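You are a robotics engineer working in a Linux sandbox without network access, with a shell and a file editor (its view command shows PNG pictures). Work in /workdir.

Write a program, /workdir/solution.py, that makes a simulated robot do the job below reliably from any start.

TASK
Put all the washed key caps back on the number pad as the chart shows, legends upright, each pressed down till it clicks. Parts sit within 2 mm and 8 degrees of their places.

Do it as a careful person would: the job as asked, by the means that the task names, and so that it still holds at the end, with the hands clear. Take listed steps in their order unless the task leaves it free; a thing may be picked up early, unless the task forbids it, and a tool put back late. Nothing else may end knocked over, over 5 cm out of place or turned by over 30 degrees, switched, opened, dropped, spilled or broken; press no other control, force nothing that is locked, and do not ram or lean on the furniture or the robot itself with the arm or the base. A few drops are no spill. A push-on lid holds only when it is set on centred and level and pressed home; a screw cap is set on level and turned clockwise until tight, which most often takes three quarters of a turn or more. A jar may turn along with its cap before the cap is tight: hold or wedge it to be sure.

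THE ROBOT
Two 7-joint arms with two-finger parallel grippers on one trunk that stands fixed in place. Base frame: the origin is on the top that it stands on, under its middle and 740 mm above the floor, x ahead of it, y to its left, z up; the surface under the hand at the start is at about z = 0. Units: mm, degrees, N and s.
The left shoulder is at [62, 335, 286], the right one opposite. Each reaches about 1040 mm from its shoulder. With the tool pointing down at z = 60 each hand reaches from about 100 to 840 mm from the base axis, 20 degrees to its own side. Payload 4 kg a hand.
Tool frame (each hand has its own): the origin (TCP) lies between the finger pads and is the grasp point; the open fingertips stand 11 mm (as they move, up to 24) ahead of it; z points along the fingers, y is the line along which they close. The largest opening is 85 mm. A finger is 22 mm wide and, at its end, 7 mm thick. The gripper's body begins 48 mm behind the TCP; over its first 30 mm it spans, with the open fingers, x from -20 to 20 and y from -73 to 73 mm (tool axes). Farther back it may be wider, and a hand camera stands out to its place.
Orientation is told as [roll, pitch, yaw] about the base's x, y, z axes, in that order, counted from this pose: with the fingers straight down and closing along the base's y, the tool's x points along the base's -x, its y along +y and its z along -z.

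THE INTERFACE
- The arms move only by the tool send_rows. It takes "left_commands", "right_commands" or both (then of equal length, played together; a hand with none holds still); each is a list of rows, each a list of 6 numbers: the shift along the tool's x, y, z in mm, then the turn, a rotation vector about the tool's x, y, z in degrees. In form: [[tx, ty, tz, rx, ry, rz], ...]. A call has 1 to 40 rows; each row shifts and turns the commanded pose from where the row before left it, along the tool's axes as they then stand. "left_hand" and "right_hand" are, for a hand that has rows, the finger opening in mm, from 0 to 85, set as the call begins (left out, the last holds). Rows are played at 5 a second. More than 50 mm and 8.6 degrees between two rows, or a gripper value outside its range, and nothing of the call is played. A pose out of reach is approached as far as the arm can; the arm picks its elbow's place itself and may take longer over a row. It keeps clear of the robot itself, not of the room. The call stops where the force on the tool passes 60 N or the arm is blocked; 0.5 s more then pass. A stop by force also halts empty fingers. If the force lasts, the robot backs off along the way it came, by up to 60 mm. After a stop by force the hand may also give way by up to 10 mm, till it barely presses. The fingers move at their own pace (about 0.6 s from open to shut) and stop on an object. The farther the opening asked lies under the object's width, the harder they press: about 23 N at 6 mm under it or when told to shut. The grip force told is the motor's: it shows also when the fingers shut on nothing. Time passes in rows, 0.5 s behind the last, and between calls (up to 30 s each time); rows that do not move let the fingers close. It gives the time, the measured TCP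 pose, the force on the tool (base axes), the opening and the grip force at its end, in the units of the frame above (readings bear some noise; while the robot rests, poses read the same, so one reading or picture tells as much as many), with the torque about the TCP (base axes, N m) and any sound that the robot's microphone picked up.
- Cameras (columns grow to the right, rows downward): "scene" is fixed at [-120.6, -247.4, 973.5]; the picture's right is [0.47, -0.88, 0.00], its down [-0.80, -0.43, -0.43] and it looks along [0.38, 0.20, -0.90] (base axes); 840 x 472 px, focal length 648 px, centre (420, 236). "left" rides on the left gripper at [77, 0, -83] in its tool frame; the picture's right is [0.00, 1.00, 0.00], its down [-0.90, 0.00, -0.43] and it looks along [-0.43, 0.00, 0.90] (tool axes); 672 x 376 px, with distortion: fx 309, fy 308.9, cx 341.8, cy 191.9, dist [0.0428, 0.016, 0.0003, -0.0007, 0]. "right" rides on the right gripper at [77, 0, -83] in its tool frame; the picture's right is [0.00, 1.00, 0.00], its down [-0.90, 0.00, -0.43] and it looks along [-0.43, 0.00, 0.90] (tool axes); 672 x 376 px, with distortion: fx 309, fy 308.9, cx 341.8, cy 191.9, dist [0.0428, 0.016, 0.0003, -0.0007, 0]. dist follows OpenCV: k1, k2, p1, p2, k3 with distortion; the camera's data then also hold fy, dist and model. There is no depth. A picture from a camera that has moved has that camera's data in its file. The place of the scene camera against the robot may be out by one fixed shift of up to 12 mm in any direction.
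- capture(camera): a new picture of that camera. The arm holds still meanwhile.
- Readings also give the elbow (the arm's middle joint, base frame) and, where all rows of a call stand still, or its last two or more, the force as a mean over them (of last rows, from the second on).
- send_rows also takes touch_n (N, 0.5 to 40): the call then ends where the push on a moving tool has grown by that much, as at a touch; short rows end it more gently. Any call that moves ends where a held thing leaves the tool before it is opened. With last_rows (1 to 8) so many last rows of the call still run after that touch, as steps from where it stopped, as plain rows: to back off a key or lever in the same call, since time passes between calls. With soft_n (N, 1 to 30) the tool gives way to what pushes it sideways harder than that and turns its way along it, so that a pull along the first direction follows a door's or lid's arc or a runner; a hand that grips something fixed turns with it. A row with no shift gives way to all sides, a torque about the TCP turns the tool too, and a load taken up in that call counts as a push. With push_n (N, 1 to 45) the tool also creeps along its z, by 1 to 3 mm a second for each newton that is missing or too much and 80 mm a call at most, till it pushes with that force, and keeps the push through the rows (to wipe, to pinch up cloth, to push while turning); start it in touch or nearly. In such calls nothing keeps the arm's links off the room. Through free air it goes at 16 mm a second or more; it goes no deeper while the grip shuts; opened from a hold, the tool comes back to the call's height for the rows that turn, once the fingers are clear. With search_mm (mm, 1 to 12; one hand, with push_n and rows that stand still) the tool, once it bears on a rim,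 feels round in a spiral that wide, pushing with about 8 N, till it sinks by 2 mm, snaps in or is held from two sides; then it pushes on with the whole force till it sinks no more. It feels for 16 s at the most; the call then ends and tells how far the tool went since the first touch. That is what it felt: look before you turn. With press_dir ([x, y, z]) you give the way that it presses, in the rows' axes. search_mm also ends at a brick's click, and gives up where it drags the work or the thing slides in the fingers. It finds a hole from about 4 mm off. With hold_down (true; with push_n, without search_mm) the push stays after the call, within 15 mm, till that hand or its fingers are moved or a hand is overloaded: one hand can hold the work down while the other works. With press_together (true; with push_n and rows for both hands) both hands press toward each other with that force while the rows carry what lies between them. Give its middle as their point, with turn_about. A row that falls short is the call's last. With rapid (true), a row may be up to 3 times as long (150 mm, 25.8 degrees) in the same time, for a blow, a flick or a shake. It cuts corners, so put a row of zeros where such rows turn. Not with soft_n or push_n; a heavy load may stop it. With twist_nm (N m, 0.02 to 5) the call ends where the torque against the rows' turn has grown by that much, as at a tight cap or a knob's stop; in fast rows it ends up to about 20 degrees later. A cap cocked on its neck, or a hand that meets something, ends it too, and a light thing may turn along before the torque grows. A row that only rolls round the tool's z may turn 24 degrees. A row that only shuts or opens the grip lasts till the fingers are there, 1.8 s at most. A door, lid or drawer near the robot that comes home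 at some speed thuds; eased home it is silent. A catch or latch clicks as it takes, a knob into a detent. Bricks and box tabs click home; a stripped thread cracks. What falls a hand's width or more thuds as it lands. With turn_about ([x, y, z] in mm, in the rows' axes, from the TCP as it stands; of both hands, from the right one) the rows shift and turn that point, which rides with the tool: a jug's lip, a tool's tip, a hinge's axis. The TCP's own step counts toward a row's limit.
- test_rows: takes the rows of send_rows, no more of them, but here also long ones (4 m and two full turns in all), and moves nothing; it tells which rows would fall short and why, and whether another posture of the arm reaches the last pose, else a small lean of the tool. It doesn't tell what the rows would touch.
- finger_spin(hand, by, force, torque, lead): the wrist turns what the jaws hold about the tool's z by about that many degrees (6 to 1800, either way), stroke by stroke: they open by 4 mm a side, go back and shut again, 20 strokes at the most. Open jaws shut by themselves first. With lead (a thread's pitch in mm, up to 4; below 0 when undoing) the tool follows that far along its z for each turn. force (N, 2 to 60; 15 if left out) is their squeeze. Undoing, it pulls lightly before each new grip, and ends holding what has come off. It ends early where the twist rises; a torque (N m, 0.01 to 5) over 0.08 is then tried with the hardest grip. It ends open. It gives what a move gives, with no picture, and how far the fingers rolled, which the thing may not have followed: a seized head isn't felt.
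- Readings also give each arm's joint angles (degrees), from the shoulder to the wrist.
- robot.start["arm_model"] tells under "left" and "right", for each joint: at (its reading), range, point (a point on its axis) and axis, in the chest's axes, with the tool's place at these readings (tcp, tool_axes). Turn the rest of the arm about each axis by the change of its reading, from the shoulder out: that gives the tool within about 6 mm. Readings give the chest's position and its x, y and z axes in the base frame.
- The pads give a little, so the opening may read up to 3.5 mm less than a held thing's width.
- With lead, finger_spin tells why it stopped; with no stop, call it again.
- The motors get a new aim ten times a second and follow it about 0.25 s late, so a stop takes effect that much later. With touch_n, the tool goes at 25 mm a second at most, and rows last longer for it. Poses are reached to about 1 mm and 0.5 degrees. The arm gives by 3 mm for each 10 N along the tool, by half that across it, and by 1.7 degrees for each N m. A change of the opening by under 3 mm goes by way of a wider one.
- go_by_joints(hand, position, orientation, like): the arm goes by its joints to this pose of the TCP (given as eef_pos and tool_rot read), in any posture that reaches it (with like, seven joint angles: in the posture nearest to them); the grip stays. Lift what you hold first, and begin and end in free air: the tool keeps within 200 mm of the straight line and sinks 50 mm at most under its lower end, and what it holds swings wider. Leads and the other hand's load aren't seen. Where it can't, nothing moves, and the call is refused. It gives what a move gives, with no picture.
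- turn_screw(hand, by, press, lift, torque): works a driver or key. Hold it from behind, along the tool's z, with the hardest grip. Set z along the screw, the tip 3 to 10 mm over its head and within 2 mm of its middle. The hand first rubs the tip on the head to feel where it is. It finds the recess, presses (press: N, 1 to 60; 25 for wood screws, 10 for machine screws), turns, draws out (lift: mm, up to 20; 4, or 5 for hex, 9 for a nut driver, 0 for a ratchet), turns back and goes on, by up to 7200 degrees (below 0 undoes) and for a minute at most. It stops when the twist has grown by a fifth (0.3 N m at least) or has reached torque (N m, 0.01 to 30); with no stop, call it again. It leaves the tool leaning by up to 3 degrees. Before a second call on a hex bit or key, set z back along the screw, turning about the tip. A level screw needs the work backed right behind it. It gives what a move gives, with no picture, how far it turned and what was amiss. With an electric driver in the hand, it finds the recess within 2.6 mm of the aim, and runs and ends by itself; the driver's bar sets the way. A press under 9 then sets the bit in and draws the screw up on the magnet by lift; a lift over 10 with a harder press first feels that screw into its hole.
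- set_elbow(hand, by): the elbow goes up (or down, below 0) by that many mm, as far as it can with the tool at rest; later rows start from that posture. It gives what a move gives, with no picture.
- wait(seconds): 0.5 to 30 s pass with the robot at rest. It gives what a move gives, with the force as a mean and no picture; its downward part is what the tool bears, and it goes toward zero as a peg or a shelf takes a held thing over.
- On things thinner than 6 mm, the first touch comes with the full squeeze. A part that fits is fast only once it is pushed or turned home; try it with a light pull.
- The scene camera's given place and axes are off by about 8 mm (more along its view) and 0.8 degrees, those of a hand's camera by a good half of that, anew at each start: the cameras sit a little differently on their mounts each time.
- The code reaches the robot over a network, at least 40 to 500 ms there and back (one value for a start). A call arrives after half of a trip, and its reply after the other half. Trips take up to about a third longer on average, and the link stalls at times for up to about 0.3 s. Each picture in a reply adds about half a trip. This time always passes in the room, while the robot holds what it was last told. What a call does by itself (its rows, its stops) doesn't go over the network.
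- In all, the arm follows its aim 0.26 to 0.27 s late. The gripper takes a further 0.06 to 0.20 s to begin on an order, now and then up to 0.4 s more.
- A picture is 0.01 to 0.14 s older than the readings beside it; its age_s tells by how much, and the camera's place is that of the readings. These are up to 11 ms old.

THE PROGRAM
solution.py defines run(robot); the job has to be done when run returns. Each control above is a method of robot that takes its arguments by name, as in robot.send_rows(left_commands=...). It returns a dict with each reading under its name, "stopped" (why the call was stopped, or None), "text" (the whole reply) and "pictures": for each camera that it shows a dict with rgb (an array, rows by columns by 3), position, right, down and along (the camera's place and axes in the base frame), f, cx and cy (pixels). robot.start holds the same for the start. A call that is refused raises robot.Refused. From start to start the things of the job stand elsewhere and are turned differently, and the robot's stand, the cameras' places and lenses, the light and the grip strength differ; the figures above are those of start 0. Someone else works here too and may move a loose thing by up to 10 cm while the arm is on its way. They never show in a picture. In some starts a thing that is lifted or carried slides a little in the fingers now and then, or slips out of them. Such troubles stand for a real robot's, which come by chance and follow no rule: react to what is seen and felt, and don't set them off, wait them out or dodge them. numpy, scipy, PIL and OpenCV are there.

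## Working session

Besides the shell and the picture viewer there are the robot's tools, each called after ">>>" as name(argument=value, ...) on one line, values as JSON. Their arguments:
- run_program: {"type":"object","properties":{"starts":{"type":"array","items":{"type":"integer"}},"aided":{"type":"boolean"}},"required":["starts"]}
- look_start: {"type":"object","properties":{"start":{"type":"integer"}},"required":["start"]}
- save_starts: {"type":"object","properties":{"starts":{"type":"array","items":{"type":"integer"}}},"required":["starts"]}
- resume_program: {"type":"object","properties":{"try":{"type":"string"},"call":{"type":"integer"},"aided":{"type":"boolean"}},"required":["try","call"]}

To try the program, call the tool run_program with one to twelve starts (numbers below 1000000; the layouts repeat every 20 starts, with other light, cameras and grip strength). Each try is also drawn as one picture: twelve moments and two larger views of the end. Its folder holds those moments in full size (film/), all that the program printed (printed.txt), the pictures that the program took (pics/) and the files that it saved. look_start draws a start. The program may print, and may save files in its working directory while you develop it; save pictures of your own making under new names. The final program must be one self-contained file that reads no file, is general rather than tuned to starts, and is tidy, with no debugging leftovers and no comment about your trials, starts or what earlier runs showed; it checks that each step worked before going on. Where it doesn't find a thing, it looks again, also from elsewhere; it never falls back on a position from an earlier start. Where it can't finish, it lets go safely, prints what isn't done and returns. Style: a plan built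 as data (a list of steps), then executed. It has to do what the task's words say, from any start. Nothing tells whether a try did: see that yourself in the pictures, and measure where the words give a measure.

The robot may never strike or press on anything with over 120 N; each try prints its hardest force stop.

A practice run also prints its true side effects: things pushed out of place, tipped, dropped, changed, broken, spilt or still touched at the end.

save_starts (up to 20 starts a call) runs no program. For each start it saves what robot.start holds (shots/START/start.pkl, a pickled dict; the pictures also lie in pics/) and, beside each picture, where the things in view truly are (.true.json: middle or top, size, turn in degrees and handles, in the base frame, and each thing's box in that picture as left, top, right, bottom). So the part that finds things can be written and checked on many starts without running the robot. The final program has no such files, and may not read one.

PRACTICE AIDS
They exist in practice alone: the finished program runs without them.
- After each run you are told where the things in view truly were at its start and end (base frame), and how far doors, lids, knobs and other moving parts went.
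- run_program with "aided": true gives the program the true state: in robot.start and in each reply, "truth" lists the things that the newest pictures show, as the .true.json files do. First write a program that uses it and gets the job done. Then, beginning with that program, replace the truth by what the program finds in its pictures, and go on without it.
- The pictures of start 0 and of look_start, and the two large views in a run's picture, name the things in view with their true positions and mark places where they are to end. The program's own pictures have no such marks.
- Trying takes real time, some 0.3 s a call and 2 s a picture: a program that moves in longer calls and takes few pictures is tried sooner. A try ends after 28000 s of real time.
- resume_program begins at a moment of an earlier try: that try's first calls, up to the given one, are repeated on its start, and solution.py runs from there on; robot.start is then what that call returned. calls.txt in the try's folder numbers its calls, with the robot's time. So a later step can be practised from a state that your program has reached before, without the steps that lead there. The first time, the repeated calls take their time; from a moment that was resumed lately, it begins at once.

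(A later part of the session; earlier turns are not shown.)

```bash
cd /workdir && cat parts/70_room.py parts/75_grip.py; cut -c1-150 parts/95_data.py | head -20; cat mains/dev.py
```

```text
# ---------------------------------------------------------------- the room

LOW_THINGS = 27     # no mat, loose cap or seated cap stands higher
FURNITURE = 100     # whatever else is on the table is taken to be this high,
CHART_LEVELS = np.arange(0, 290, 20)    # but for the charts, which lean back behind the pad
CHART_SLOPE = 1.43
LOOK_HEIGHT = 50    # how far over its grip the hand takes a last look


class Room:
    """What the hands must keep clear of."""

    def __init__(self, arms):
        self.arms = arms
        self.stand = [Post(np.zeros(2), 50, 72), box(np.eye(4), (-90, -24, 70), (79, 24, 98)),
                      box(np.eye(4), (-15, -25, 0), (35, 25, 900)),
                      *(Post(arm.kinematics.shoulder[:2], 55, 350) for arm in arms)]
        self.chart_line = 350.0
        self.set_floor(np.zeros(CELLS.shape[:2], bool))

    def set_floor(self, floor):
        """Takes the cells that are known to bear low things at most."""
        self.floor = floor
        behind = np.logical_or.accumulate(~floor & (CELLS[..., 0] > self.chart_line))
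        chart = np.cumsum(behind, 0) * CELL * CHART_SLOPE * ~floor
        self.aside = np.dstack([depth_inside(floor), *(depth_inside(chart <= level) for level in CHART_LEVELS)])

    def add_floor(self, thing, margin):
        patch = thing.distance(at_height(CELLS, thing.pose[2, 3])) < margin
        self.set_floor(without_specks(self.floor | patch))

    def distance(self, points, boxes=(), furniture=FURNITURE):
        """From the points to the furniture, the robot's own stand and the given boxes."""
        over = np.maximum(points[..., 2:] - [furniture, *(CHART_LEVELS + 25)], 0)
        out = np.hypot(cell_values(self.aside, points), over).min(-1)
        low, high = points.reshape(-1, 3).min(0), points.reshape(-1, 3).max(0)
        for thing in [*self.stand, *boxes]:
            corners = thing.corners()
            if np.all(corners.min(0) < high + 70) and np.all(corners.max(0) > low - 70):
                out = np.minimum(out, thing.distance(points))
        return out

    def in_sight(self, eyes, targets):
        """Whether the robot's stand leaves the lines of sight free."""
        free = True
        for share in np.linspace(0, 0.9, 10):
            points = eyes + share * (targets - eyes)
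            free = free & np.all([thing.distance(points) > 8 for thing in self.stand], 0)
        return free

    def finger_room(self, tools, gap, boxes, furniture):
        points = apply(tools, finger_points(gap))
        return np.minimum(self.distance(points, boxes, furniture), points[..., 2]).min(-1)

    def arm_room(self, arm, joints, gap, ground, boxes=(), furniture=FURNITURE):
        """The room that is left round the hand and the forearm."""
        tools, elbow, wrist = arm.kinematics.place(joints)
        balls = hand_balls(gap)
        forearm = wrist[:, None] + np.linspace(0.2, 1, 5)[:, None] * (elbow - wrist)[:, None]
        points = np.concatenate([apply(tools, balls[:, :3]), forearm], 1)
        room = np.minimum(self.distance(points, boxes, furniture), points[..., 2] - ground)
        for other in self.arms:
            if other is not arm:
                room = np.minimum(room, np.linalg.norm(points[:, :, None] - other.spine, axis=-1).min(-1) - 60)
        return (room - np.concatenate([balls[:, 3], [48] * 5])).min(1)

    def air(self, arm, joints, gap):
        """For postures on the way: above 0 where the hand and what it holds are clear of everything."""
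        ends = grid((-14, 14), (-gap / 2 - 7, gap / 2 + 7), (tip_ahead(gap),))
        ends = np.vstack([ends, arm.load.corners()]) if arm.load else ends
        ends = apply(arm.kinematics.place(joints)[0], ends)
        return np.min([self.arm_room(arm, joints, gap, LOW_THINGS) - 4, self.distance(ends).min(1) - 6,
                       ends[..., 2].min(1) - LOW_THINGS - (8 if arm.load else 18)], 0)

    def ease(self, arm, tools, gap):
        """For poses in free air: above 0 where the arm takes them readily."""
        joints, margin = arm.kinematics.solve(tools)
        able = margin > 0
        if able.any():
            margin[able] = np.minimum(margin[able], self.air(arm, joints[able], gap))
        return margin

    def descent(self, arm, tools, gap, boxes, furniture):
        """For poses low down: the room left on the way down to them, and how far above free air begins."""
        room = np.inf
        for height in (0, LOOK_HEIGHT / 2, LOOK_HEIGHT):
            joints, margin = arm.kinematics.solve(shifted(tools, height * Z))
            room = np.minimum(np.minimum(room, margin), self.arm_room(arm, joints, gap, 0, boxes, furniture))
        heights = LOOK_HEIGHT + np.array([0, 25, 55, 90])
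        free = np.array([self.ease(arm, shifted(tools, height * Z), gap) > 0 for height in heights])
        return np.where(free.any(0), room, -1), heights[free.argmax(0)]

    def route(self, arm, goal):
        """Tool poses that lead to the goal through free air, when the arm goes by its joints."""
        start, end = arm.joints, arm.kinematics.solve(goal[None])[0][0]
        ends = np.array([arm.aim[:3, 3], goal[:3, 3]])
        tight = self.air(arm, np.array([start, end]), arm.gap)

        def free(a, b):
            count = int(np.abs((b - a) * [2, 2, 2, 2, 1, 1, 0.6]).max() / 5) + 3
            joints = np.linspace(a, b, count)
            tcp = arm.kinematics.place(joints)[0][:, :3, 3]
            astray = np.linalg.norm(tcp - np.linspace(tcp[0], tcp[-1], count), axis=1).max()
            sinks = min(tcp[0, 2], tcp[-1, 2]) - tcp[:, 2].min()
            least = np.minimum(tight + 0.1 * np.linalg.norm(tcp[:, None] - ends, axis=-1), 0).min(1) - 2
            return astray < 170 and sinks < 40 and np.all(self.air(arm, joints, arm.gap) > least)

        if free(start, end):
            return [goal]
        tools = np.array([arm.aim, *self.stopovers(arm, goal), goal])
        joints = np.vstack([start, arm.kinematics.solve(tools[1:])[0]])
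        lengths = np.linalg.norm((joints[:, None] - joints) * [2, 2, 2, 2, 1, 1, 0.6], axis=-1)
        costs = lengths + 40 + bool(arm.load) * np.maximum(tools[:, 2, 3] - 110, 0)
        ways, reached, tries = [(0, 0, (0,))], set(), 0
        while ways and tries < 800:
            _, cost, way = heapq.heappop(ways)
            here = way[-1]
            tries += here not in reached
            if here in reached or (here and not free(joints[way[-2]], joints[here])):
                continue
            if here == len(tools) - 1:
                return tools[list(way[1:])]
            reached.add(here)
            for there, total in enumerate(cost + costs[here]):
                heapq.heappush(ways, (total + 1.3 * lengths[there, -1] + 40 * (there < len(tools) - 1), total, (*way, there)))
        raise Trouble(f"the {arm.side} arm finds no free way")

    def stopovers(self, arm, goal):
        """Tool poses by which a way to the goal may lead, among them those by which the arm came."""
        ends = np.array([arm.aim[:3, 3], goal[:3, 3]])
        places = np.vstack([grid((230, 300, 360), range(-440, 441, 110), (110, 200, 330)),
                            ends + 50 * Z, ends + 120 * Z, ends.mean(0) + 70 * Z])
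        spins = [arm.aim[:3, :3], goal[:3, :3], *(turn(Z, np.arange(0, 360, 45)) @ TOOL_DOWN)]
        tools = np.concatenate([pose(np.array(spins), places[:, None]).reshape(-1, 4, 4), np.reshape(arm.trail, (-1, 4, 4))])
        return tools[self.ease(arm, tools, arm.gap) > 1]

    def viewpoints(self, arm, target, distance):
        """Tool poses from which the hand's camera sees the target, and a cost for each."""
        yaw, lean, slant, far = grid(range(0, 360, 15), (-15, 0, 15, 30), (14, 26), (1, 1.25, 1.6)).T
        spin = turn(Z, yaw) @ TOOL_DOWN @ turn(Y, -lean)
        in_tool = arm.mount[:3, 3] + (distance * far)[:, None] * (turn(Y, -slant) @ Z)
        tools = pose(spin, target - np.einsum("nij,nj->ni", spin, in_tool))
        ease = self.ease(arm, tools, arm.gap if arm.load else 85)
        eyes = (tools @ arm.mount)[:, :3, 3]
        screened = self.distance(eyes + 0.7 * (target - eyes)) < 5
        good = (ease > 2) & self.in_sight(eyes, target)
        cost = np.abs(lean) / 15 + 8 * (far - 1) + np.abs(slant - 26) / 24 + np.maximum(12 - ease, 0) / 6 + 4 * screened
        return tools[good], cost[good]

    def overview(self, arms, cells, earlier, count):
        """Arms and tool poses that between them show each of the cells several times.

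        The cameras keep away from the earlier places.
        """
        x, y, yaw, lean = grid(range(160, 461, 60), range(-560, 481, 65), range(0, 360, 30), (-15, 0, 15)).T
        tools = pose(turn(Z, yaw) @ TOOL_DOWN @ turn(Y, -lean), np.column_stack([x, y, 175 + 0 * x]))
        options, cameras = [], []
        for arm in arms:
            easy = tools[(self.ease(arm, tools, 85) > 8) & (len(arms) == 1 or y * arm.outward > -150)]
            options += [(arm, tool) for tool in easy]
            cameras.append(easy @ arm.mount)
        cameras = np.concatenate(cameras)
        eyes = cameras[:, None, :3, 3]
        across, down, along = np.moveaxis(apply(inverse(cameras), cells), -1, 0)
        shows = (np.abs(across) < along) & (np.abs(down + 0.06 * along) < 0.5 * along)
        shows &= (angle_between(eyes - cells, Z) < 49) & self.in_sight(eyes, cells)
        fresh = np.all(np.linalg.norm(eyes - np.reshape(earlier, (-1, 3)), axis=-1) > 20, 1)
        worth, chosen = np.ones(len(cells)), []
        for _ in range(count):
            best = (shows @ worth * (0.5 + 0.5 * fresh)).argmax()
            chosen.append(options[best])
            worth[shows[best]] *= 0.45
            shows[np.linalg.norm(eyes - eyes[best], axis=-1)[:, 0] < 70] = False
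        return chosen


# ---------------------------------------------------------------- the grips

MOST_LEAN = 62
SEAT_HOVER = 23     # how high over its seat a stem waits while the camera looks
LEAST_DEPTH = 1.5   # a stem that is this far in drops into its seat when it is let go


@dataclass
class Grip:
    arm: Arm
    hold: np.ndarray    # the tool's pose in the cap's frame
    opening: float
    hover: float        # how far above it free air begins
    straight: bool      # whether the cap can go to its seat this way
    cost: float


@cache
def straight_holds():
    """Fingertip poses, in a cap's frame, that hold only the top of its sides, with their costs."""
    slide, depth = grid((0, -3, 3, -6, 6), (4.5, 3.5)).T
    return pose(TOOL_DOWN, np.outer(slide, X) + np.outer(CAP_TOP - depth, Z)), np.abs(slide) / 2.5 + 2 * (4.5 - depth)


@cache
def slanting_holds():
    """Fingertip poses, in a cap's frame, that hold its sides from any direction, with their costs."""
    lean, x, z = grid(np.arange(-180, 180, 7.5), range(-8, 9, 2), range(-4, 9, 2)).T
    tips = pose(TOOL_DOWN @ turn(Y, lean), np.outer(x, X) + np.outer(z, Z))
    side = apply(inverse(tips), grid(np.arange(-8.5, 9), (0,), np.arange(SKIRT + 0.5, CAP_TOP)))
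    area = np.sum((np.abs(side[..., 0]) < 11) & (side[..., 2] < 0), 1)
    return tips[area >= 25], 150 / area[area >= 25]


def layings(shape, holds, gap):
    """For each way to rest and each hold: the tool's pose over a surface at the origin, and a cost."""
    rests = shape.rests[(shape.height(shape.rests) < 12) & (shape.rests[:, 2, 2] > -0.5)]
    rests = pose(rests, np.outer(shape.height(rests), Z))[:, None]
    tools = rests @ holds
    lowest = apply(tools, grid((-11, 11), (-gap / 2 - 7, gap / 2 + 7), (tip_ahead(gap),)))[..., 2].min(-1)
    cost = 0.08 * tilt_of(rests) + (lean_of(tools) / 40) ** 2 + np.maximum(3 - lowest, 0) / 2
    camera_low = (tools[..., 2, 0] < -np.sin(np.radians(42)))
    return tools, np.where((lowest > 1.2) & (lean_of(tools) < MOST_LEAN) & ~camera_low, cost, np.inf)


def over_seat(pad, held, height=0.0):
    """The tool's pose that holds the cap's stem so high over its seat. A slight slant is left to the seat."""
    tool = pad.cap(held.name, CAP_TOP).pose @ inverse(held.pose)
    stem = apply(pad.pose, SEATS[held.name][None])[0]
    return shifted(turned_towards(tool, tool[:3, 2], -Z, stem, 2.5), height * Z)


def find_grips(room, pad, cap, straight, boxes, furniture):
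    """The grips on a cap that an arm can take."""
    tips, tip_costs = straight_holds() if straight else slanting_holds()
    for quarter, spare in itertools.product(range(4), (7, 4)):
        width = 2 * cap.shape.half[1 - quarter % 2]
        holds = pose(turn(Z, 90 * quarter)) @ tips @ pose(position=-tip_ahead(width - 2) * Z)
        lean = lean_of(cap.pose @ holds)
        costs = tip_costs + (lean / 40) ** 2 + (spare < 7) + 2 * (width > 20)
        if not straight:
            costs = costs + layings(cap.shape, holds, width + spare)[1].min(0)
        able = (lean < MOST_LEAN) & np.isfinite(costs)
        if not able.any():
            continue
        holds, costs = holds[able], costs[able]
        fingers = np.minimum(*(room.finger_room(cap.pose @ holds, gap, boxes, furniture) for gap in (width + spare, width)))
        holds, costs = holds[fingers > 0.8], (costs + np.maximum(3 - fingers, 0))[fingers > 0.8]
        for arm in room.arms if len(holds) else []:
            left, hovers = room.descent(arm, cap.pose @ holds, width + spare, boxes, furniture)
            extra = 0       # for the part of the pad that the fingers will hide, and for the turn on the way there
            if straight:
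                seats = np.array([over_seat(pad, replace(cap, pose=inverse(hold)), SEAT_HOVER) for hold in holds])
                left = np.minimum(left, room.ease(arm, seats, width))
                hidden = np.sum((seats[:, :2, 3] - pad.centre[:2]) * seats[:, :2, 0], 1)
                spin = np.abs(arm.kinematics.solve(seats)[0] - arm.kinematics.solve(cap.pose @ holds)[0]).max(1)
                extra = np.maximum(hidden - 10, 0) / 10 + spin / 200
            for hold, cost, space, hover in zip(holds, costs + extra, left, hovers):
                if space > 1.5 and arm.calibrated:
                    yield Grip(arm, hold, width + spare, hover, straight, cost + max(12 - space, 0) / 4)


def find_layings(room, arm, spots, opening, boxes):
    """Tool poses in which the arm can lay its cap on one of the spots, the best first, each with its hover."""
    tools, costs = layings(arm.load.shape, inverse(arm.load.pose)[None], opening)
    for tool in tools[np.argsort(costs[:, 0])[:np.isfinite(costs).sum()], 0]:
        spread = (pose(turn(Z, np.arange(0, 360, 15)), spots[:, None]) @ tool).reshape(-1, 4, 4)
        left, hovers = room.descent(arm, spread, opening, boxes, FURNITURE)
        left = np.minimum(left, 10 * room.finger_room(spread, opening, boxes, FURNITURE))
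        way = np.linalg.norm(spread[:, :3, 3] - arm.aim[:3, 3], axis=1) + turn_between(arm.aim, spread)
        for i in np.argsort(way / 100 + np.maximum(15 - left, 0) / 3 + np.repeat(np.arange(len(spots)), 24) / 4)[:60]:
            if left[i] > 1:
                yield spread[i], hovers[i]


# The ink of the caps' legends in the order of KEYS: levels 0 to 7, LEGEND_SCALE samples a mm.
LEGEND_INK = """
eNrtXYeW4yoMtQQ4///HDxWKE4PkefFmCuzZZCZzg2lWl7xtq20bIHRvU2RIEfM78uscmh57yO8hBQ+UOmQocv80FMwtIAC9FCimPRGKoBhD/j
zkb2LMLX8e8vBCg6b8KQo0Rdgg8k8ZFnd6oc8UGhOGGJCguYuNoEjQ/O2dXjpo/hEyNsrHFZoBGQ/ypQalrmsPPbTgO2heXFoy6gG4mwP00Gt+
few070QjGUIDL0aIvLiM5cWiVaa1g1intekPwO+0/PwTv/DqI6775PcTgjMCcE4Vzs4DhNNDUj6l+5nJTD5eSB/CqIP8V8KCvOfb//VqCuU3DN
wf0IFHhDkU9bcYT0Y7gp6Ru8BkCUIAGSfdMjSAk2717/RG40RpGX4yWJQPob5Rx9vJYv3hI3neAvMDTyMu4sNC2DNvAl+nj4fN6+RAuTsN1KmL
9CJ1GnwLtQu//dCc0D0n7jS8e6HS71sovLZQ8c0nCj69UBnqW6g81Ji8ZGLDJfWs9qsbInp5JukPPizpMfHtULShRaBC1T1JgoTxdBAaFEl/hC
EdSlnY47FmCY5/xxE0/y0KJKuk9OuALqL8NTd5oS+M9gIU/HjQyz7fCAg8CgKbUk6ek1x+N3ch01gdgkHpaYF4pATlhRsDdQnKMsRzBUKGSfNO
GZei/oJDppVYl99ptwg8GnAgMRDrySLWkAbLkMV8rCcLRLfGucjKvR6U6/9ztL9ywwyP9MkBC4vVrbbaL9KU1chwSkSOZCGwpfSUoEI6cjqynB
JpjR231R8E2i4YhaYSNFPWGIXLsi2FoBDa9XKv9PvOhkmxrbL1NpMvgvaKfeYtZOolFQLI3ruzxRaADMVkG+4mQVA18yKx5DyeqKoHpCMbi4X+
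0+Qiza9Cs7ooJucGpRnnC+dlC8jQ3BVJGvJhP62dh5iQYGR1RlnqSAwd6yVkC1KU0dMA8noFwvBi0W5h2zLoNpaNQ2orr/ZagHUzrLbaat9K0w
yHhnOlpGtpIu6ywqWqhqWZEIlNzFVSMixLhcQCXDCskYLkNEKx4rF5O41eW6m7U7cOAX7DWvAvVHrsVzr1zunKSP3T//z1nafvccNQLxhWWbRx
6pBZZPmcjOK/sqjELgNZ8WyS9CUyGM2x/Pi0UOJcBKYy/EKuRKY2TwI7+zPVqSk0aStfQTwapzVSItTICREM2X360isoieug26bRFnCcFhRNoo
xOocUt+aR+yGVR+pH/7OYcGbZe/vCnhFcA33SRFAJyWFtoUqIK10STB2UyTLzQYlvMAyMqM5xSrkZaTCLTqCAzmeDiAia0sTYiiNMBQOXXtk2N
eTt575PNjgm787Ka5JAXlE2fwbS+pp2V9N2y6cpQgQnyvs8NxfXC1rr2u2mwrwM0+aFGr203LZe8+A3rIdznx4WwsrGGXVukUr5fHo4zwAeADA
d2oJxKxgjfnVZ5yTNbJGAQ4HIOHduqjtBNA4PA2avJvplno7Ase7CVD9qUmNcL0S3pLKvNHYcWvbcWxuTjm5Vo22Sg+KJs4sKUUqi2xeE6qm3x
rU57sxS5nr6a0L2n2rPBdmzFUqW6aA8J0IHpYj3qYs2hZQvUFxus7Xoojbd0KfJdJnIzWtu1NVE77M7IF95jQ+0Cr4EAqrElJHsBSM5j67ZHJu
Tg4/1hORnLuu520B3obegKNSg399v1vgv80KdGdlwAZrS+8ExpwsTgXElQvoWNdcKrUnjotalwlZHBKbTjiTKAU4arMbkgI+bwVuWiQ97W65Fw

import pickle, time, traceback, builtins, functools
np.set_printoptions(suppress=True,linewidth=250,precision=2)
KEPT=[]; _LOG=[]; _S={}
def log(*a):
    if not _LOG: _LOG.append(open('log.txt','w')); _LOG.append(time.time())
    builtins.print(f'[{time.time()-_LOG[1]:.0f}]',*a,file=_LOG[0],flush=True)
def pack(x):
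    if isinstance(x,View): return ('view',{k:v for k,v in x.__dict__.items() if k in('given','pose','focal','centre','lens','glow','n','side')},cv2.imencode('.png',x.covered)[1])
    if isinstance(x,Cap): return ('cap',x.shape.name,x.pose,x.name,x.match,x.share,x.score)
    if isinstance(x,Pad): return ('pad',x.pose.copy(),list(x.seated))
    if isinstance(x,(list,tuple)): return [pack(y) for y in x]
    return x
def keep(tag,*things): KEPT.append((tag,_S['spy'].n,*pack(things)))
def dump(): pickle.dump(KEPT,open('log.pkl','wb'))
class Spy:
    def __init__(s,robot): s._r=robot; s.start=robot.start; s.Refused=robot.Refused; s.n=0; s.seen=set()
    def __getattr__(s,name):
        f=getattr(s._r,name)
        def call(**k):
            t=time.time()
            try: r=f(**k)
            except s.Refused as e: log('  REFUSED',name,e); raise
            s.n+=1; s.last=r
            if (name,tuple(sorted(r))) not in s.seen: s.seen.add((name,tuple(sorted(r)))); log('  keys',name,[x for x in r if not x.startswith(('left_','right_'))])
            if name!='capture':
                h=k.get('hand') or ('left' if 'left_commands' in k else 'right'); rows=k.get(h+'_commands')
                o=' '.join(f'{a[-4:]}={b:.3g}' for a,b in k.items() if a not in('hand','left_commands','right_commands','position','orientation','like'))
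                txt=[l[:160] for l in r['text'].split('\n') if l and not any(l.startswith(x) for x in('left_','right_','chest','clock','left joints allow','right joints allow','stopped in row'))]
                dj=f" dj {np.abs(np.array(r[h+'_joint angles'])-k['like']).max():.0f}" if 'like' in k else ''
                st=r['stopped'] or ''; st='TOUCH' if 'changed by as much' in st else st[:200]
                log(f"  #{s.n} {name[:4]} {h[0]} {len(rows) if rows else ''} {o} t={r['clock']} {time.time()-t:.1f}s",np.array(r[h+'_eef_pos']),np.array(r[h+'_tool_rot']),'F',np.array(r[h+'_wrist_force']),'gap',r[h+'_finger_gap'],st,dj,'|'.join(txt)[:400])
            return r
        return call
def cs(c): return f"{c.name} {c.shape.name} {c.centre.round(1)} tilt {tilt_of(c.pose):.1f} m {c.match:.2f} sh {c.share:.2f} sc {c.score:.1f}"
def watch(owner,name,after=None,before=None):
    f=owner[name] if isinstance(owner,dict) else getattr(owner,name)
    @functools.wraps(f)
    def g(*a,**k):
        t=time.process_time(); b=before(*a,**k) if before else None
        r=f(*a,**k); _S['cpu']=time.process_time()-t; _S['b']=b
        if after: after(r,*a,**k)
        return r
    owner.__setitem__(name,g) if isinstance(owner,dict) else setattr(owner,name,g)
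def delta(a,b,axes=np.eye(3)): return (untwist(pose(a[:3,:3]@b[:3,:3].T,a[:3,3]-b[:3,3]))@np.kron(np.eye(2),axes)).round(1)
def instrument():
    G=globals()
    def pr(*a): log('PRINT',*a); dump() if 'is on' in a[0] else builtins.print(*a)
    G['print']=pr
    watch(Arm,'look',lambda v,arm:v.__dict__.update(n=_S['spy'].n,side=arm.side))
    for n in 'draw_back find_pad feel_level calibrate survey examine pick lay insert press check_pad go_on reach_seat set_down finish'.split():
        watch(Job,n,before=lambda j,*a,n=n:log('STEP',n,f'#{_S["spy"].n}',*[(x.place.round(),x.cap and x.cap.name) if isinstance(x,Errand) else x.side for x in a]) if not(n=='examine' and (a[0] not in j.errands or not j.pad.free)) else None)
    watch(Arm,'set_level',lambda r,arm,e:log(' level',arm.side,round(e,2)))
    watch(G,'calibrate_camera',lambda r,v,p:(log(' cal',len(v),untwist(r[0]),untwist(r[1]),round(r[2],2)),keep('cal',v,r[0])))
    watch(Pad,'spot',lambda r,p,v,rad:log(' spot',rad,round(r[0],2),untwist(r[1]).round(1),f"{_S['cpu']:.1f}s") if rad!=35 or not _S.get('c') else None)
    def tr(r,p,vs):
        c=p.check(vs); log(' track',r,delta(p.pose,_S['b']),f'{sum(c.values())}/{len(c)}',[n for n in c if not c[n]],f"{_S['cpu']:.1f}s"); keep('track',vs,p,r)
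    watch(Pad,'track',tr,lambda p,vs:p.pose.copy())
    watch(Job,'overview',lambda r,j:keep('survey',r,j.pad))
    watch(Job,'survey',lambda r,j:(log(' survey',len(j.mats),len(j.spots),[(*e.place[:2].astype(int).tolist(),round(float(standing_free(j.room.floor,e.place)),2)) for e in j.errands],f"{_S['cpu']:.1f}s"),keep('floor',np.packbits(j.room.floor),[e.place for e in j.errands],j.spots)))
    watch(Job,'identify',lambda r,j,e:(log(' identify',len(r[1]),cs(r[0]),f"{_S['cpu']:.1f}s"),keep('identify',r[1],r[0],e.place,j.pad)))
    watch(Job,'choose_grip',lambda g,j,e:log(' grip',g.arm.side,'straight' if g.straight else 'SLANT','lean',round(lean_of(e.cap.pose@g.hold)),'hold',g.hold[:3,3].round(1),'open',g.opening,'hover',g.hover,'cost',round(g.cost,1),'neighbours',[c.name for c in e.neighbours],f"{_S['cpu']:.1f}s"))
    watch(G,'find_again',lambda r,v,c:log(' again',delta(r.pose,c.pose)),lambda v,c:keep('again',v,c))
    watch(G,'find_in_hand',lambda r,v,t,c:(log(' inhand',delta(r.pose,c.pose,t[:3,:3]),'held',(inverse(t)@r.pose)[:3,3].round(1),f"{_S['cpu']:.1f}s"),keep('held',r)),lambda v,t,c:keep('inhand',v,t,c))
    watch(G,'same_cap',before=lambda s,k:log('  seen',cs(s)))
    watch(Arm,'lower',lambda r,arm,tool,*a,**k:log(' lower',round(r,2),'miss',(arm.tool[:2,3]-tool[:2,3]).round(2)))
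_run=run
def run(robot):
    _S['spy']=Spy(robot); instrument()
    try: _run(_S['spy'])
    except Exception: log(traceback.format_exc()); builtins.print(traceback.format_exc()[-600:])
    log('END cpu',round(time.process_time())); dump()
```

```bash
cd /workdir && cat parts/80_job.py
```

```text
# ---------------------------------------------------------------- the job

# yaw towards the arm's own side, lean, and how far ahead of the TCP the pad lies
CALIBRATION_VIEWS = [(20, 0, 100), (20, 22, 75), (110, 0, 65), (110, 25, 80),
                     (200, 0, 65), (200, -20, 75), (265, 20, 75), (265, 0, 65)]
# where the stem is tried, along the tool's x and y, when it lands on the rim
NUDGES = [(0, 0), (0, 0), (1.1, 0), (-1.1, 0), (0, 1.1), (0, -1.1)]
MOST_ROUNDS = 7


@dataclass(eq=False)
class Errand:
    """The work on one place where a cap may lie."""
    place: np.ndarray
    thorough: bool = False
    cap: Cap = None
    neighbours: list = field(default_factory=list)
    grip: Grip = None
    blocked: list = field(default_factory=list)     # tool poses that the fingers didn't get down to
    looks: int = 0


class Job:
    """The steps. Each raises Trouble if it didn't work, and may give further steps, to be taken next."""

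    def __init__(self, robot):
        self.robot = robot
        self.arms = [Arm(robot, "left"), Arm(robot, "right")]
        self.active = None
        self.room = Room(self.arms)
        self.pad = Pad(pose(position=(330, 0, RIM_HEIGHT)))
        self.mats, self.spots = [], np.zeros((0, 3))
        self.errands, self.vain, self.survey_eyes = [], [], []
        self.progress = []      # how many caps were on at each survey

    # ---- getting about

    def park(self, arm):
        self.travel(arm, tool_down([320, arm.outward * 600, 330], arm.outward * 90))
        arm.note_spine()

    def use(self, arm):
        """Only one arm works at a time; the other waits at its parking place."""
        if self.active not in (None, arm):
            self.park(self.active)
        self.active = arm

    def get_clear(self, arm):
        """Lifts the hand into free air, if it is below."""
        heights = np.arange(0, 150, 10)
        free = self.room.ease(arm, shifted(arm.aim, np.outer(heights, Z)), arm.gap) > -3
        if free.any() and not free[0]:
            arm.rise(heights[free.argmax()] + 3)

    def travel(self, arm, goal, opening=None):
        """Goes through free air. The fingers close before the way and open after it."""
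        self.get_clear(arm)
        if opening is not None and opening < arm.opening:
            arm.grip(opening)
        for tool in self.room.route(arm, goal):
            arm.swing(tool)
        if opening is not None and opening > arm.opening:
            arm.grip(opening)

    def reach_cost(self, arm, place):
        far = np.linalg.norm(place[:2] - arm.kinematics.shoulder[:2])
        return 3 * (arm is not self.active) + max(far - 560, 0) / 50

    def able_arms(self):
        """The arms that can be sent to look: a loaded one, or else those with known cameras."""
        return [arm for arm in self.arms if arm.load] or [arm for arm in self.arms if arm.calibrated] or self.arms

    def look_at(self, target, distance, others=(), facing=None):
        """A picture of the target, from another side than the other pictures and, if given, from that side."""
        options = []
        for arm in self.able_arms():
            tools, cost = self.room.viewpoints(arm, target, distance)
            sights = (tools @ arm.mount)[:, :3, 3] - target
            for view in others:
                cost += np.maximum(45 - angle_between(sights, view.eye - target), 0) / 5
            if facing is not None:
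                cost += np.maximum(angle_between(sights, facing) - 30, 0) / 5
            cost += np.abs(arm.kinematics.solve(tools)[0] - arm.joints).max(1) / 120 + self.reach_cost(arm, target)
            options += [(value, arm, tool) for value, tool in zip(cost, tools)]
        for _, arm, tool in sorted(options, key=lambda option: option[0])[:8]:
            try:
                self.use(arm)
                self.travel(arm, tool, None if arm.load else 85)
                return arm.look()
            except Trouble as trouble:
                print(f"Trying another view: {trouble}.")
        raise Trouble("no camera gets a view")

    # ---- learning the table

    def draw_back(self):
        """Takes both hands from wherever they start to their parking places."""
        for arm in self.arms:
            arm.rise(max(340 - arm.aim[2, 3], 0))
            arm.note_spine()
        for arm in sorted(self.arms, key=lambda arm: -arm.aim[1, 3] * arm.outward):
            self.park(arm)

    def pad_guesses(self):
        """Places where the pad may be, each looked for when it is asked for."""
        if any(arm.calibrated for arm in self.arms):
            yield self.pad.pose
        yield self.pad.spot(View(self.robot.capture(camera="scene")["pictures"]["scene"]), 280)[1]
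        for aside in (0, 150, -150, 300, -300):
            yield self.pad.spot(self.look_at(self.pad.centre + aside * Y, 260), 280)[1]

    def find_pad(self):
        for guess in self.pad_guesses():
            pad = Pad(guess, self.pad.seated)
            try:
                close = self.look_at(pad.centre, 190)
            except Trouble:
                continue
            score, pad.pose = pad.spot(close, 70)
            if pad.track([close]) if self.active.calibrated else score > 0.3:
                self.pad = pad
                return
        raise Trouble("the pad is not to be found")

    def feel_level(self, arm):
        """Touches the rims with the shut fingers, to learn how high the arm reads them."""
        self.use(arm)
        self.room.chart_line = self.pad.centre[0] + 110
        self.room.add_floor(box(self.pad.pose, (-150, -100, -1), (150, 60, 1)), 40)
        tool = tool_down(self.pad.centre + tip_ahead(0) * Z, arm.outward * 20)
        self.travel(arm, shifted(tool, LOOK_HEIGHT * Z), 0)
        error = arm.lower(shifted(tool, -8 * Z), 14, 1, force=2.5) - 8
        arm.rise(LOOK_HEIGHT + 20, opening=85)
        if abs(error) > 7:
            raise Trouble("the fingers don't meet the pad where it was seen")
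        arm.set_level(error)

    def calibrate(self, arm):
        """Finds the hand camera's true place from pictures of the pad taken all round it."""
        self.use(arm)
        views = []
        for yaw, lean, ahead in CALIBRATION_VIEWS:
            spin = turn(Z, arm.outward * yaw) @ TOOL_DOWN @ turn(Y, -lean)
            tools = pose(spin, self.pad.centre - np.array([(10, 0, ahead + more) for more in (0, 20, 40)]) @ spin.T)
            for tool in tools[self.room.ease(arm, tools, 85) > 0][:1]:
                self.travel(arm, tool, 85)
                views.append(arm.look())
        if len(views) < 4:
            raise Trouble(f"the {arm.side} camera gets too few views of the pad")
        self.pad.pose, arm.correction, arm.glow = calibrate_camera(views, self.pad)
        arm.calibrated = True

    def overview(self):
        """Pictures of all the table from above; later ones take in more of it, from other places."""
        more = 40 * min(len(self.progress), 3)
        cells = grid(np.arange(50 - more / 2, 531 + more / 2, 40), np.arange(-420 - more, 421 + more, 40), (0,))
        cells = cells + self.pad.centre[1] * Y
        stops = self.room.overview(self.able_arms(), cells, self.survey_eyes, 14 + more // 20)
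        views = []
        while stops:
            costs = [1000 * (arm is not self.active) + np.abs(arm.kinematics.solve(tool[None])[0] - arm.joints)[0] @ [3, 2, 0, 2, 1, 1, 0.5]
                     for arm, tool in stops]
            arm, tool = stops.pop(int(np.argmin(costs)))
            try:
                self.use(arm)
                self.travel(arm, tool, 85)
                views.append(arm.look().behind(thing.corners() for thing in self.room.stand))
            except Trouble as trouble:
                print(f"Leaving out a view: {trouble}.")
        if len(views) < 6:
            raise Trouble("the cameras get too few views of the table")
        self.survey_eyes += [view.eye for view in views]
        return views

    def survey(self):
        """Maps the table, and plans an errand to every place where a cap may lie."""
        views = self.overview()
        self.mats, self.spots = find_mats(views)
        self.room.set_floor(without_specks(find_floor(views, [self.pad.body(), *self.mats])))
        places = find_blobs(views, self.pad.body())
        free = standing_free(self.room.floor, places)
        tried = np.array([sum(np.linalg.norm(place - other) < 12 for other in self.vain) for place in places])
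        doubt = 2 * (free < 0.5) + (free < 0.85) + tried
        order = np.lexsort((np.where(doubt, 0, -self.active.outward * places[:, 1]), doubt))
        self.errands = [Errand(places[i], thorough=bool(self.progress)) for i in order
                        if doubt[i] <= len(self.progress) and free[i] > 0.15]
        self.progress.append(len(self.pad.seated))
        return [(self.examine, errand) for errand in self.errands] + [(self.check_pad,), (self.go_on,)]

    # ---- one cap

    def surfaces(self, place):
        """The heights on which a cap may rest near the place."""
        mat = min([mat.aside(place) for mat in self.mats], default=np.inf)
        pad = self.pad.body().aside(place)
        out = [0] * bool(min(mat, pad) > -12)
        out += [MAT_HEIGHT, MAT_HEIGHT - SKIRT - CAP_TOP] * bool(mat < 20)
        return out + [RIM_HEIGHT - 7, RIM_HEIGHT - 2.5, RIM_HEIGHT, RIM_HEIGHT + SEATED + CAP_TOP] * bool(pad < 10)

    def best_loose(self, guesses):
        """The likeliest of the guesses that isn't a seated cap."""
        loose = [cap for cap in guesses if cap.name not in self.pad.seated
                 and all(self.pad.cap(name).box().distance(cap.centre) > 0 for name in self.pad.seated)]
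        return max(loose, key=lambda cap: cap.score, default=Cap(SHAPES["square"], np.eye(4)))

    def identify(self, errand):
        """Looks at the errand's place from up to four sides, till a cap is plain. Also gives the pictures."""
        place, surfaces = errand.place, self.surfaces(errand.place)
        views, facing = [self.look_at(place, 150)], None
        for count in (2, 3, 4):
            views.append(self.look_at(place, 150, views, facing))
            cap = self.best_loose(cap_guesses(views, place, surfaces))
            if count == 3 and not cap.name and cap.share < 0.58 and (errand.thorough or cap.score > 4):
                shapes = {SHAPES["square" if KEYS[name].shape == "square" else "wide"] for name in self.pad.free}
                guesses = leaning_guesses(views, [*place[:2], np.mean(surfaces) + 11], shapes)
                cap = max(cap, self.best_loose(guesses), key=lambda guess: guess.score + 1.5 * (guess is cap))
            if (cap.name and cap.sure) or cap.score < (count - 3 if errand.thorough else count):
                break
            if cap.sure:
                place, facing = cap.centre, cap.pose[:3, 2] if tilt_of(cap.pose) < 120 else None
        return settled(cap, surfaces), views

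    def examine(self, errand):
        """Finds the cap at the errand's place and its neighbours, and plans what to do with it."""
        errand.looks += 1
        if errand not in self.errands or errand.looks > 9 or not self.pad.free:
            return None
        cap, views = self.identify(errand)
        if not cap.sure or not (cap.name or standing_free(self.room.floor, cap.centre) > 0.5):
            self.vain.append(errand.place)
            self.errands.remove(errand)
            return None
        if cap.name and self.pad.bears(cap):
            errand.cap = cap
            return [(self.reach_seat, errand), (self.press, errand)]
        others = [other.place for other in self.errands if other is not errand]
        near = [place for place in others if 8 < cap.box().aside(place) < 45]
        guesses = [guess for place in near for guess in [self.best_loose(
            [other for other in cap_guesses(views, place, self.surfaces(place)) if cap.box().distance(other.centre) > 4])]]
        errand.cap, errand.neighbours = cap, [guess for guess in guesses if guess.sure]
        self.room.add_floor(cap.box(), 18)
        errand.grip = self.choose_grip(errand)
        if errand.grip.straight:
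            return [(self.pick, errand), (self.insert, errand), (self.press, errand)]
        return [(self.pick, errand), (self.lay, errand), (self.examine, errand)]

    def clutter(self, errand):
        """Boxes for all low things but the errand's own cap."""
        places = [other.place for other in self.errands if errand.cap.box().distance(other.place) >= 45]
        return [*self.pad.boxes(), *self.mats, *(cap.box() for cap in errand.neighbours),
                *(box(pose(position=place), (-14, -14, -13), (14, 14, 6)) for place in places)]

    def choose_grip(self, errand):
        """The best grip; one that suits the seat if it can be, and clear of furniture however high."""
        cap, boxes = errand.cap, self.clutter(errand)

        def cost(grip):
            tool = cap.pose @ grip.hold
            again = sum(turn_between(tool, other) < 25 for other in errand.blocked)
            spin = np.abs(grip.arm.kinematics.solve(tool[None])[0] - grip.arm.joints).max()
            return grip.cost + self.reach_cost(grip.arm, cap.centre) + spin / 200 + 6 * again

        for furniture, straight in itertools.product((FURNITURE, 55, 25), (True, False)):
            if not straight or (cap.name and len(errand.blocked) < 3):
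                grips = list(find_grips(self.room, self.pad, cap, straight, boxes, furniture))
                if grips:
                    return min(grips, key=cost)
        self.errands.remove(errand)
        raise Trouble(f"there is no room to grip the cap {cap.name or 'at hand'} yet")

    def pick(self, errand):
        grip, arm = errand.grip, errand.grip.arm
        self.use(arm)
        tool = errand.cap.pose @ grip.hold
        self.travel(arm, shifted(tool, grip.hover * Z), grip.opening)
        if grip.hover > LOOK_HEIGHT and arm.sink(grip.hover - LOOK_HEIGHT, 3, 5):
            errand.blocked.append(tool)
            raise Trouble("the hand met something on its way down")
        errand.cap = cap = find_again(arm.look(), errand.cap)
        tool = cap.pose @ grip.hold
        if arm.lower(tool, 10, 2) > 1.5:
            errand.blocked.append(tool)
            raise Trouble("the fingers met something on their way down")
        arm.grip(0)
        width = 2 * np.abs(grip.hold[:2, 1]) @ cap.shape.half
        if not -4.5 < arm.gap - width < 1.5:
            arm.grip(grip.opening)
            raise Trouble("the fingers didn't close on the cap")
        held = cap.moved(inverse(arm.tool))
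        arm.load = held.moved(pose(position=-held.centre[1] * Y))
        self.errands = [other for other in self.errands if other is errand or cap.box().aside(other.place) > 8]
        arm.rise(grip.hover)
        self.check_hold(arm)

    def check_hold(self, arm):
        if not arm.holding:
            raise Trouble("the cap slipped out of the fingers")

    def see_load(self, arm):
        """Measures how the cap sits in the fingers; gives the picture."""
        view = arm.look()
        self.check_hold(arm)
        between_pads = view.uncovered().behind(apply(arm.tool, finger_pads(arm.gap)))
        arm.load = find_in_hand(between_pads, arm.tool, arm.load.moved(arm.tool)).moved(inverse(arm.tool))
        return view.behind([arm.load.moved(arm.tool).corners(1.2)])

    def lay(self, errand):
        """Lays the held cap on a mat, as upright as the hold allows."""
        arm, opening = errand.grip.arm, errand.grip.opening
        boxes = self.clutter(errand)
        others = [errand.cap.centre] + [other.place for other in self.errands if other is not errand]
        spots = self.free_spots(others)
        for tool, hover in itertools.islice(find_layings(self.room, arm, spots, opening, boxes), 10):
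            try:
                self.travel(arm, shifted(tool, hover * Z))
                break
            except Trouble:
                self.check_hold(arm)
        else:
            raise Trouble("there is no place to lay the cap")
        self.check_hold(arm)
        arm.lower(shifted(tool, -4 * Z), 14, 1.2, force=2.5)
        self.check_hold(arm)
        errand.place, errand.blocked = arm.load.moved(arm.tool).centre, []
        self.let_go(arm, opening)
        arm.rise(hover)

    def free_spots(self, taken):
        """The places on the mats that are good to lay a cap on, the best first."""
        inside = np.array([-min(mat.aside(spot) for mat in self.mats) for spot in self.spots])
        apart = np.linalg.norm(self.spots[:, None, :2] - np.array(taken)[:, :2], axis=-1).min(1)
        return self.spots[np.argsort(-np.minimum(inside, 40) - np.minimum(apart, 60))[:8]]

    def let_go(self, arm, opening):
        arm.grip(opening)
        arm.load = None

    def hover_over_seat(self, arm):
        """Holds the cap over its seat; gives a picture from there."""
        self.travel(arm, over_seat(self.pad, arm.load, SEAT_HOVER))
        return self.see_load(arm)

    def insert(self, errand):
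        """Sets the held cap's stem into its seat, as deep as the caps beside it let the fingers go, and lets go."""
        arm = errand.grip.arm
        view = self.hover_over_seat(arm)
        for nudge in NUDGES:
            if not self.pad.track([view]):
                self.find_pad()
                self.hover_over_seat(arm)
            tool = over_seat(self.pad, arm.load) @ pose(position=[*nudge, 0])
            spare = apply(tool, finger_points(arm.gap))[:, 2].min() - (self.pad.centre[2] + SEATED + CAP_TOP)
            if lean_of(tool) > 15 or (spare < LEAST_DEPTH and self.pad.seated):
                raise Trouble("the cap sits badly in the fingers")
            depth = np.clip(spare + 0.3, 3, 5)
            reached = depth - arm.lower(shifted(tool, -depth * Z), depth + 4, 1)
            self.check_hold(arm)
            if reached > LEAST_DEPTH:
                self.let_go(arm, arm.gap + 4.5)
                errand.place = self.pad.cap(errand.cap.name).centre
                arm.rise(14)
                return
            if -3 < reached < -0.8:     # the stem met the rim early, so the cap has slid down the fingers
                arm.load = arm.load.moved(pose(position=-reached * Z))
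            arm.move(shifted(tool, SEAT_HOVER * Z))
            view = self.see_load(arm)
        raise Trouble("the stem doesn't go into its seat")

    def reach_seat(self, errand):
        """Takes the empty hand over a cap that lies in its own seat already."""
        arm = self.active
        place = self.pad.cap(errand.cap.name).centre + (CAP_TOP + tip_ahead(0) + 40) * Z
        tools = tool_down(place, np.arange(0, 360, 90) + yaw_of(self.pad.pose))
        self.travel(arm, tools[self.room.ease(arm, tools, 0).argmax()], 0)

    def press(self, errand):
        """Presses the cap with the shut fingers till it clicks, or is felt to be home."""
        arm, name = self.active, errand.cap.name
        level = turned_towards(arm.aim, arm.aim[:3, 2], -Z, arm.aim[:3, 3])
        tool = pose(level[:3, :3], self.pad.cap(name).centre + (CAP_TOP + tip_ahead(0)) * Z)
        arm.move(shifted(tool, 11 * Z), opening=0)
        home = False
        if arm.sink(13, 3, 1.5) and arm.tool[2, 3] - tool[2, 3] < 5:
            for force in (14, 22):
                home = home or arm.clicked or (arm.sink(4 + force / 2, force, 1) and arm.clicked)
            home = home or -2 < arm.tool[2, 3] - tool[2, 3] < 0.6
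        arm.move(shifted(tool, 45 * Z))
        if not home:
            raise Trouble(f"the cap {name} doesn't click")
        self.pad.seated.append(name)
        self.errands.remove(errand)
        print(f"{name} is on.")

    # ---- checking and recovering

    def check_pad(self):
        """Looks the pad over, and plans errands to the seats that don't look as they should."""
        views = []
        for _ in range(2):
            views.append(self.look_at(self.pad.centre + 8 * Z, 165, views))
            if not self.pad.track(views[-1:]):
                self.find_pad()
                views = [self.active.look()]
        amiss = [name for name, right in self.pad.check(views).items() if not right]
        errands = [Errand(self.pad.cap(name, 8).centre, thorough=True) for name in amiss]
        for name in amiss:
            print(f"The seat of {name} doesn't look right.")
        self.pad.seated = [name for name in self.pad.seated if name not in amiss]
        self.errands += errands
        return [(self.examine, errand) for errand in errands]

    def go_on(self):
        """Ends a round: plans another while caps are missing and there is hope."""
        stuck = self.progress[-3:].count(len(self.pad.seated)) == 3
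        return [(self.survey,)] if self.pad.free and not stuck and len(self.progress) < MOST_ROUNDS else None

    def recover(self, action, errand):
        """The steps that follow when one of an errand's steps has failed."""
        arm = self.active
        again = [(self.examine, errand)] if errand.looks < 5 else []
        if arm.load and arm.holding and action != self.lay:
            return [(self.lay, errand), *again]
        if arm.load and arm.holding:
            return [(self.set_down, errand), *again]
        if arm.load:
            arm.load = None
            return [(self.check_pad,), *again]
        return again

    def set_down(self, errand):
        """Puts the held cap back where it was taken from."""
        arm, grip = errand.grip.arm, errand.grip
        tool = errand.cap.pose @ grip.hold
        self.travel(arm, shifted(tool, grip.hover * Z))
        arm.lower(tool, 14, 1.2, force=2.5)
        self.let_go(arm, grip.opening)
        arm.rise(grip.hover)

    def finish(self):
        """Lets go of whatever is still held, on what lies below, and parks the hand."""
        arm = self.active
        if arm and arm.holding:
            arm.sink(arm.tip_height, 2.5, 3)
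            self.let_go(arm, arm.gap + 9)
        if arm:
            self.park(arm)


def execute(job, plan):
    """Takes the steps in turn. A failed step of an errand ends that errand; any other is tried again."""
    plan, failures = deque(plan), 0
    while plan:
        action, *subjects = step = plan.popleft()
        try:
            further = action(*subjects) or []
        except Trouble as trouble:
            print(f"Trouble in the step {action.__name__}: {trouble}.")
            if subjects and isinstance(subjects[0], Errand):
                plan = deque(other for other in plan if subjects[0] not in other)
                further = job.recover(action, subjects[0])
            else:
                failures += 1
                if failures > 5:
                    return
                further = [step]
        plan.extendleft(reversed(further))


def run(robot):
    job = Job(robot)
    plan = [(job.draw_back,), (job.find_pad,)]
    plan += [(action, arm) for arm in job.arms for action in (job.feel_level, job.calibrate)]
    plan += [(job.survey,)]
    execute(job, plan)
    execute(job, [(job.finish,)])
    print("Not on the pad: " + ", ".join(job.pad.free) if job.pad.free else "All caps are on the pad.")
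```

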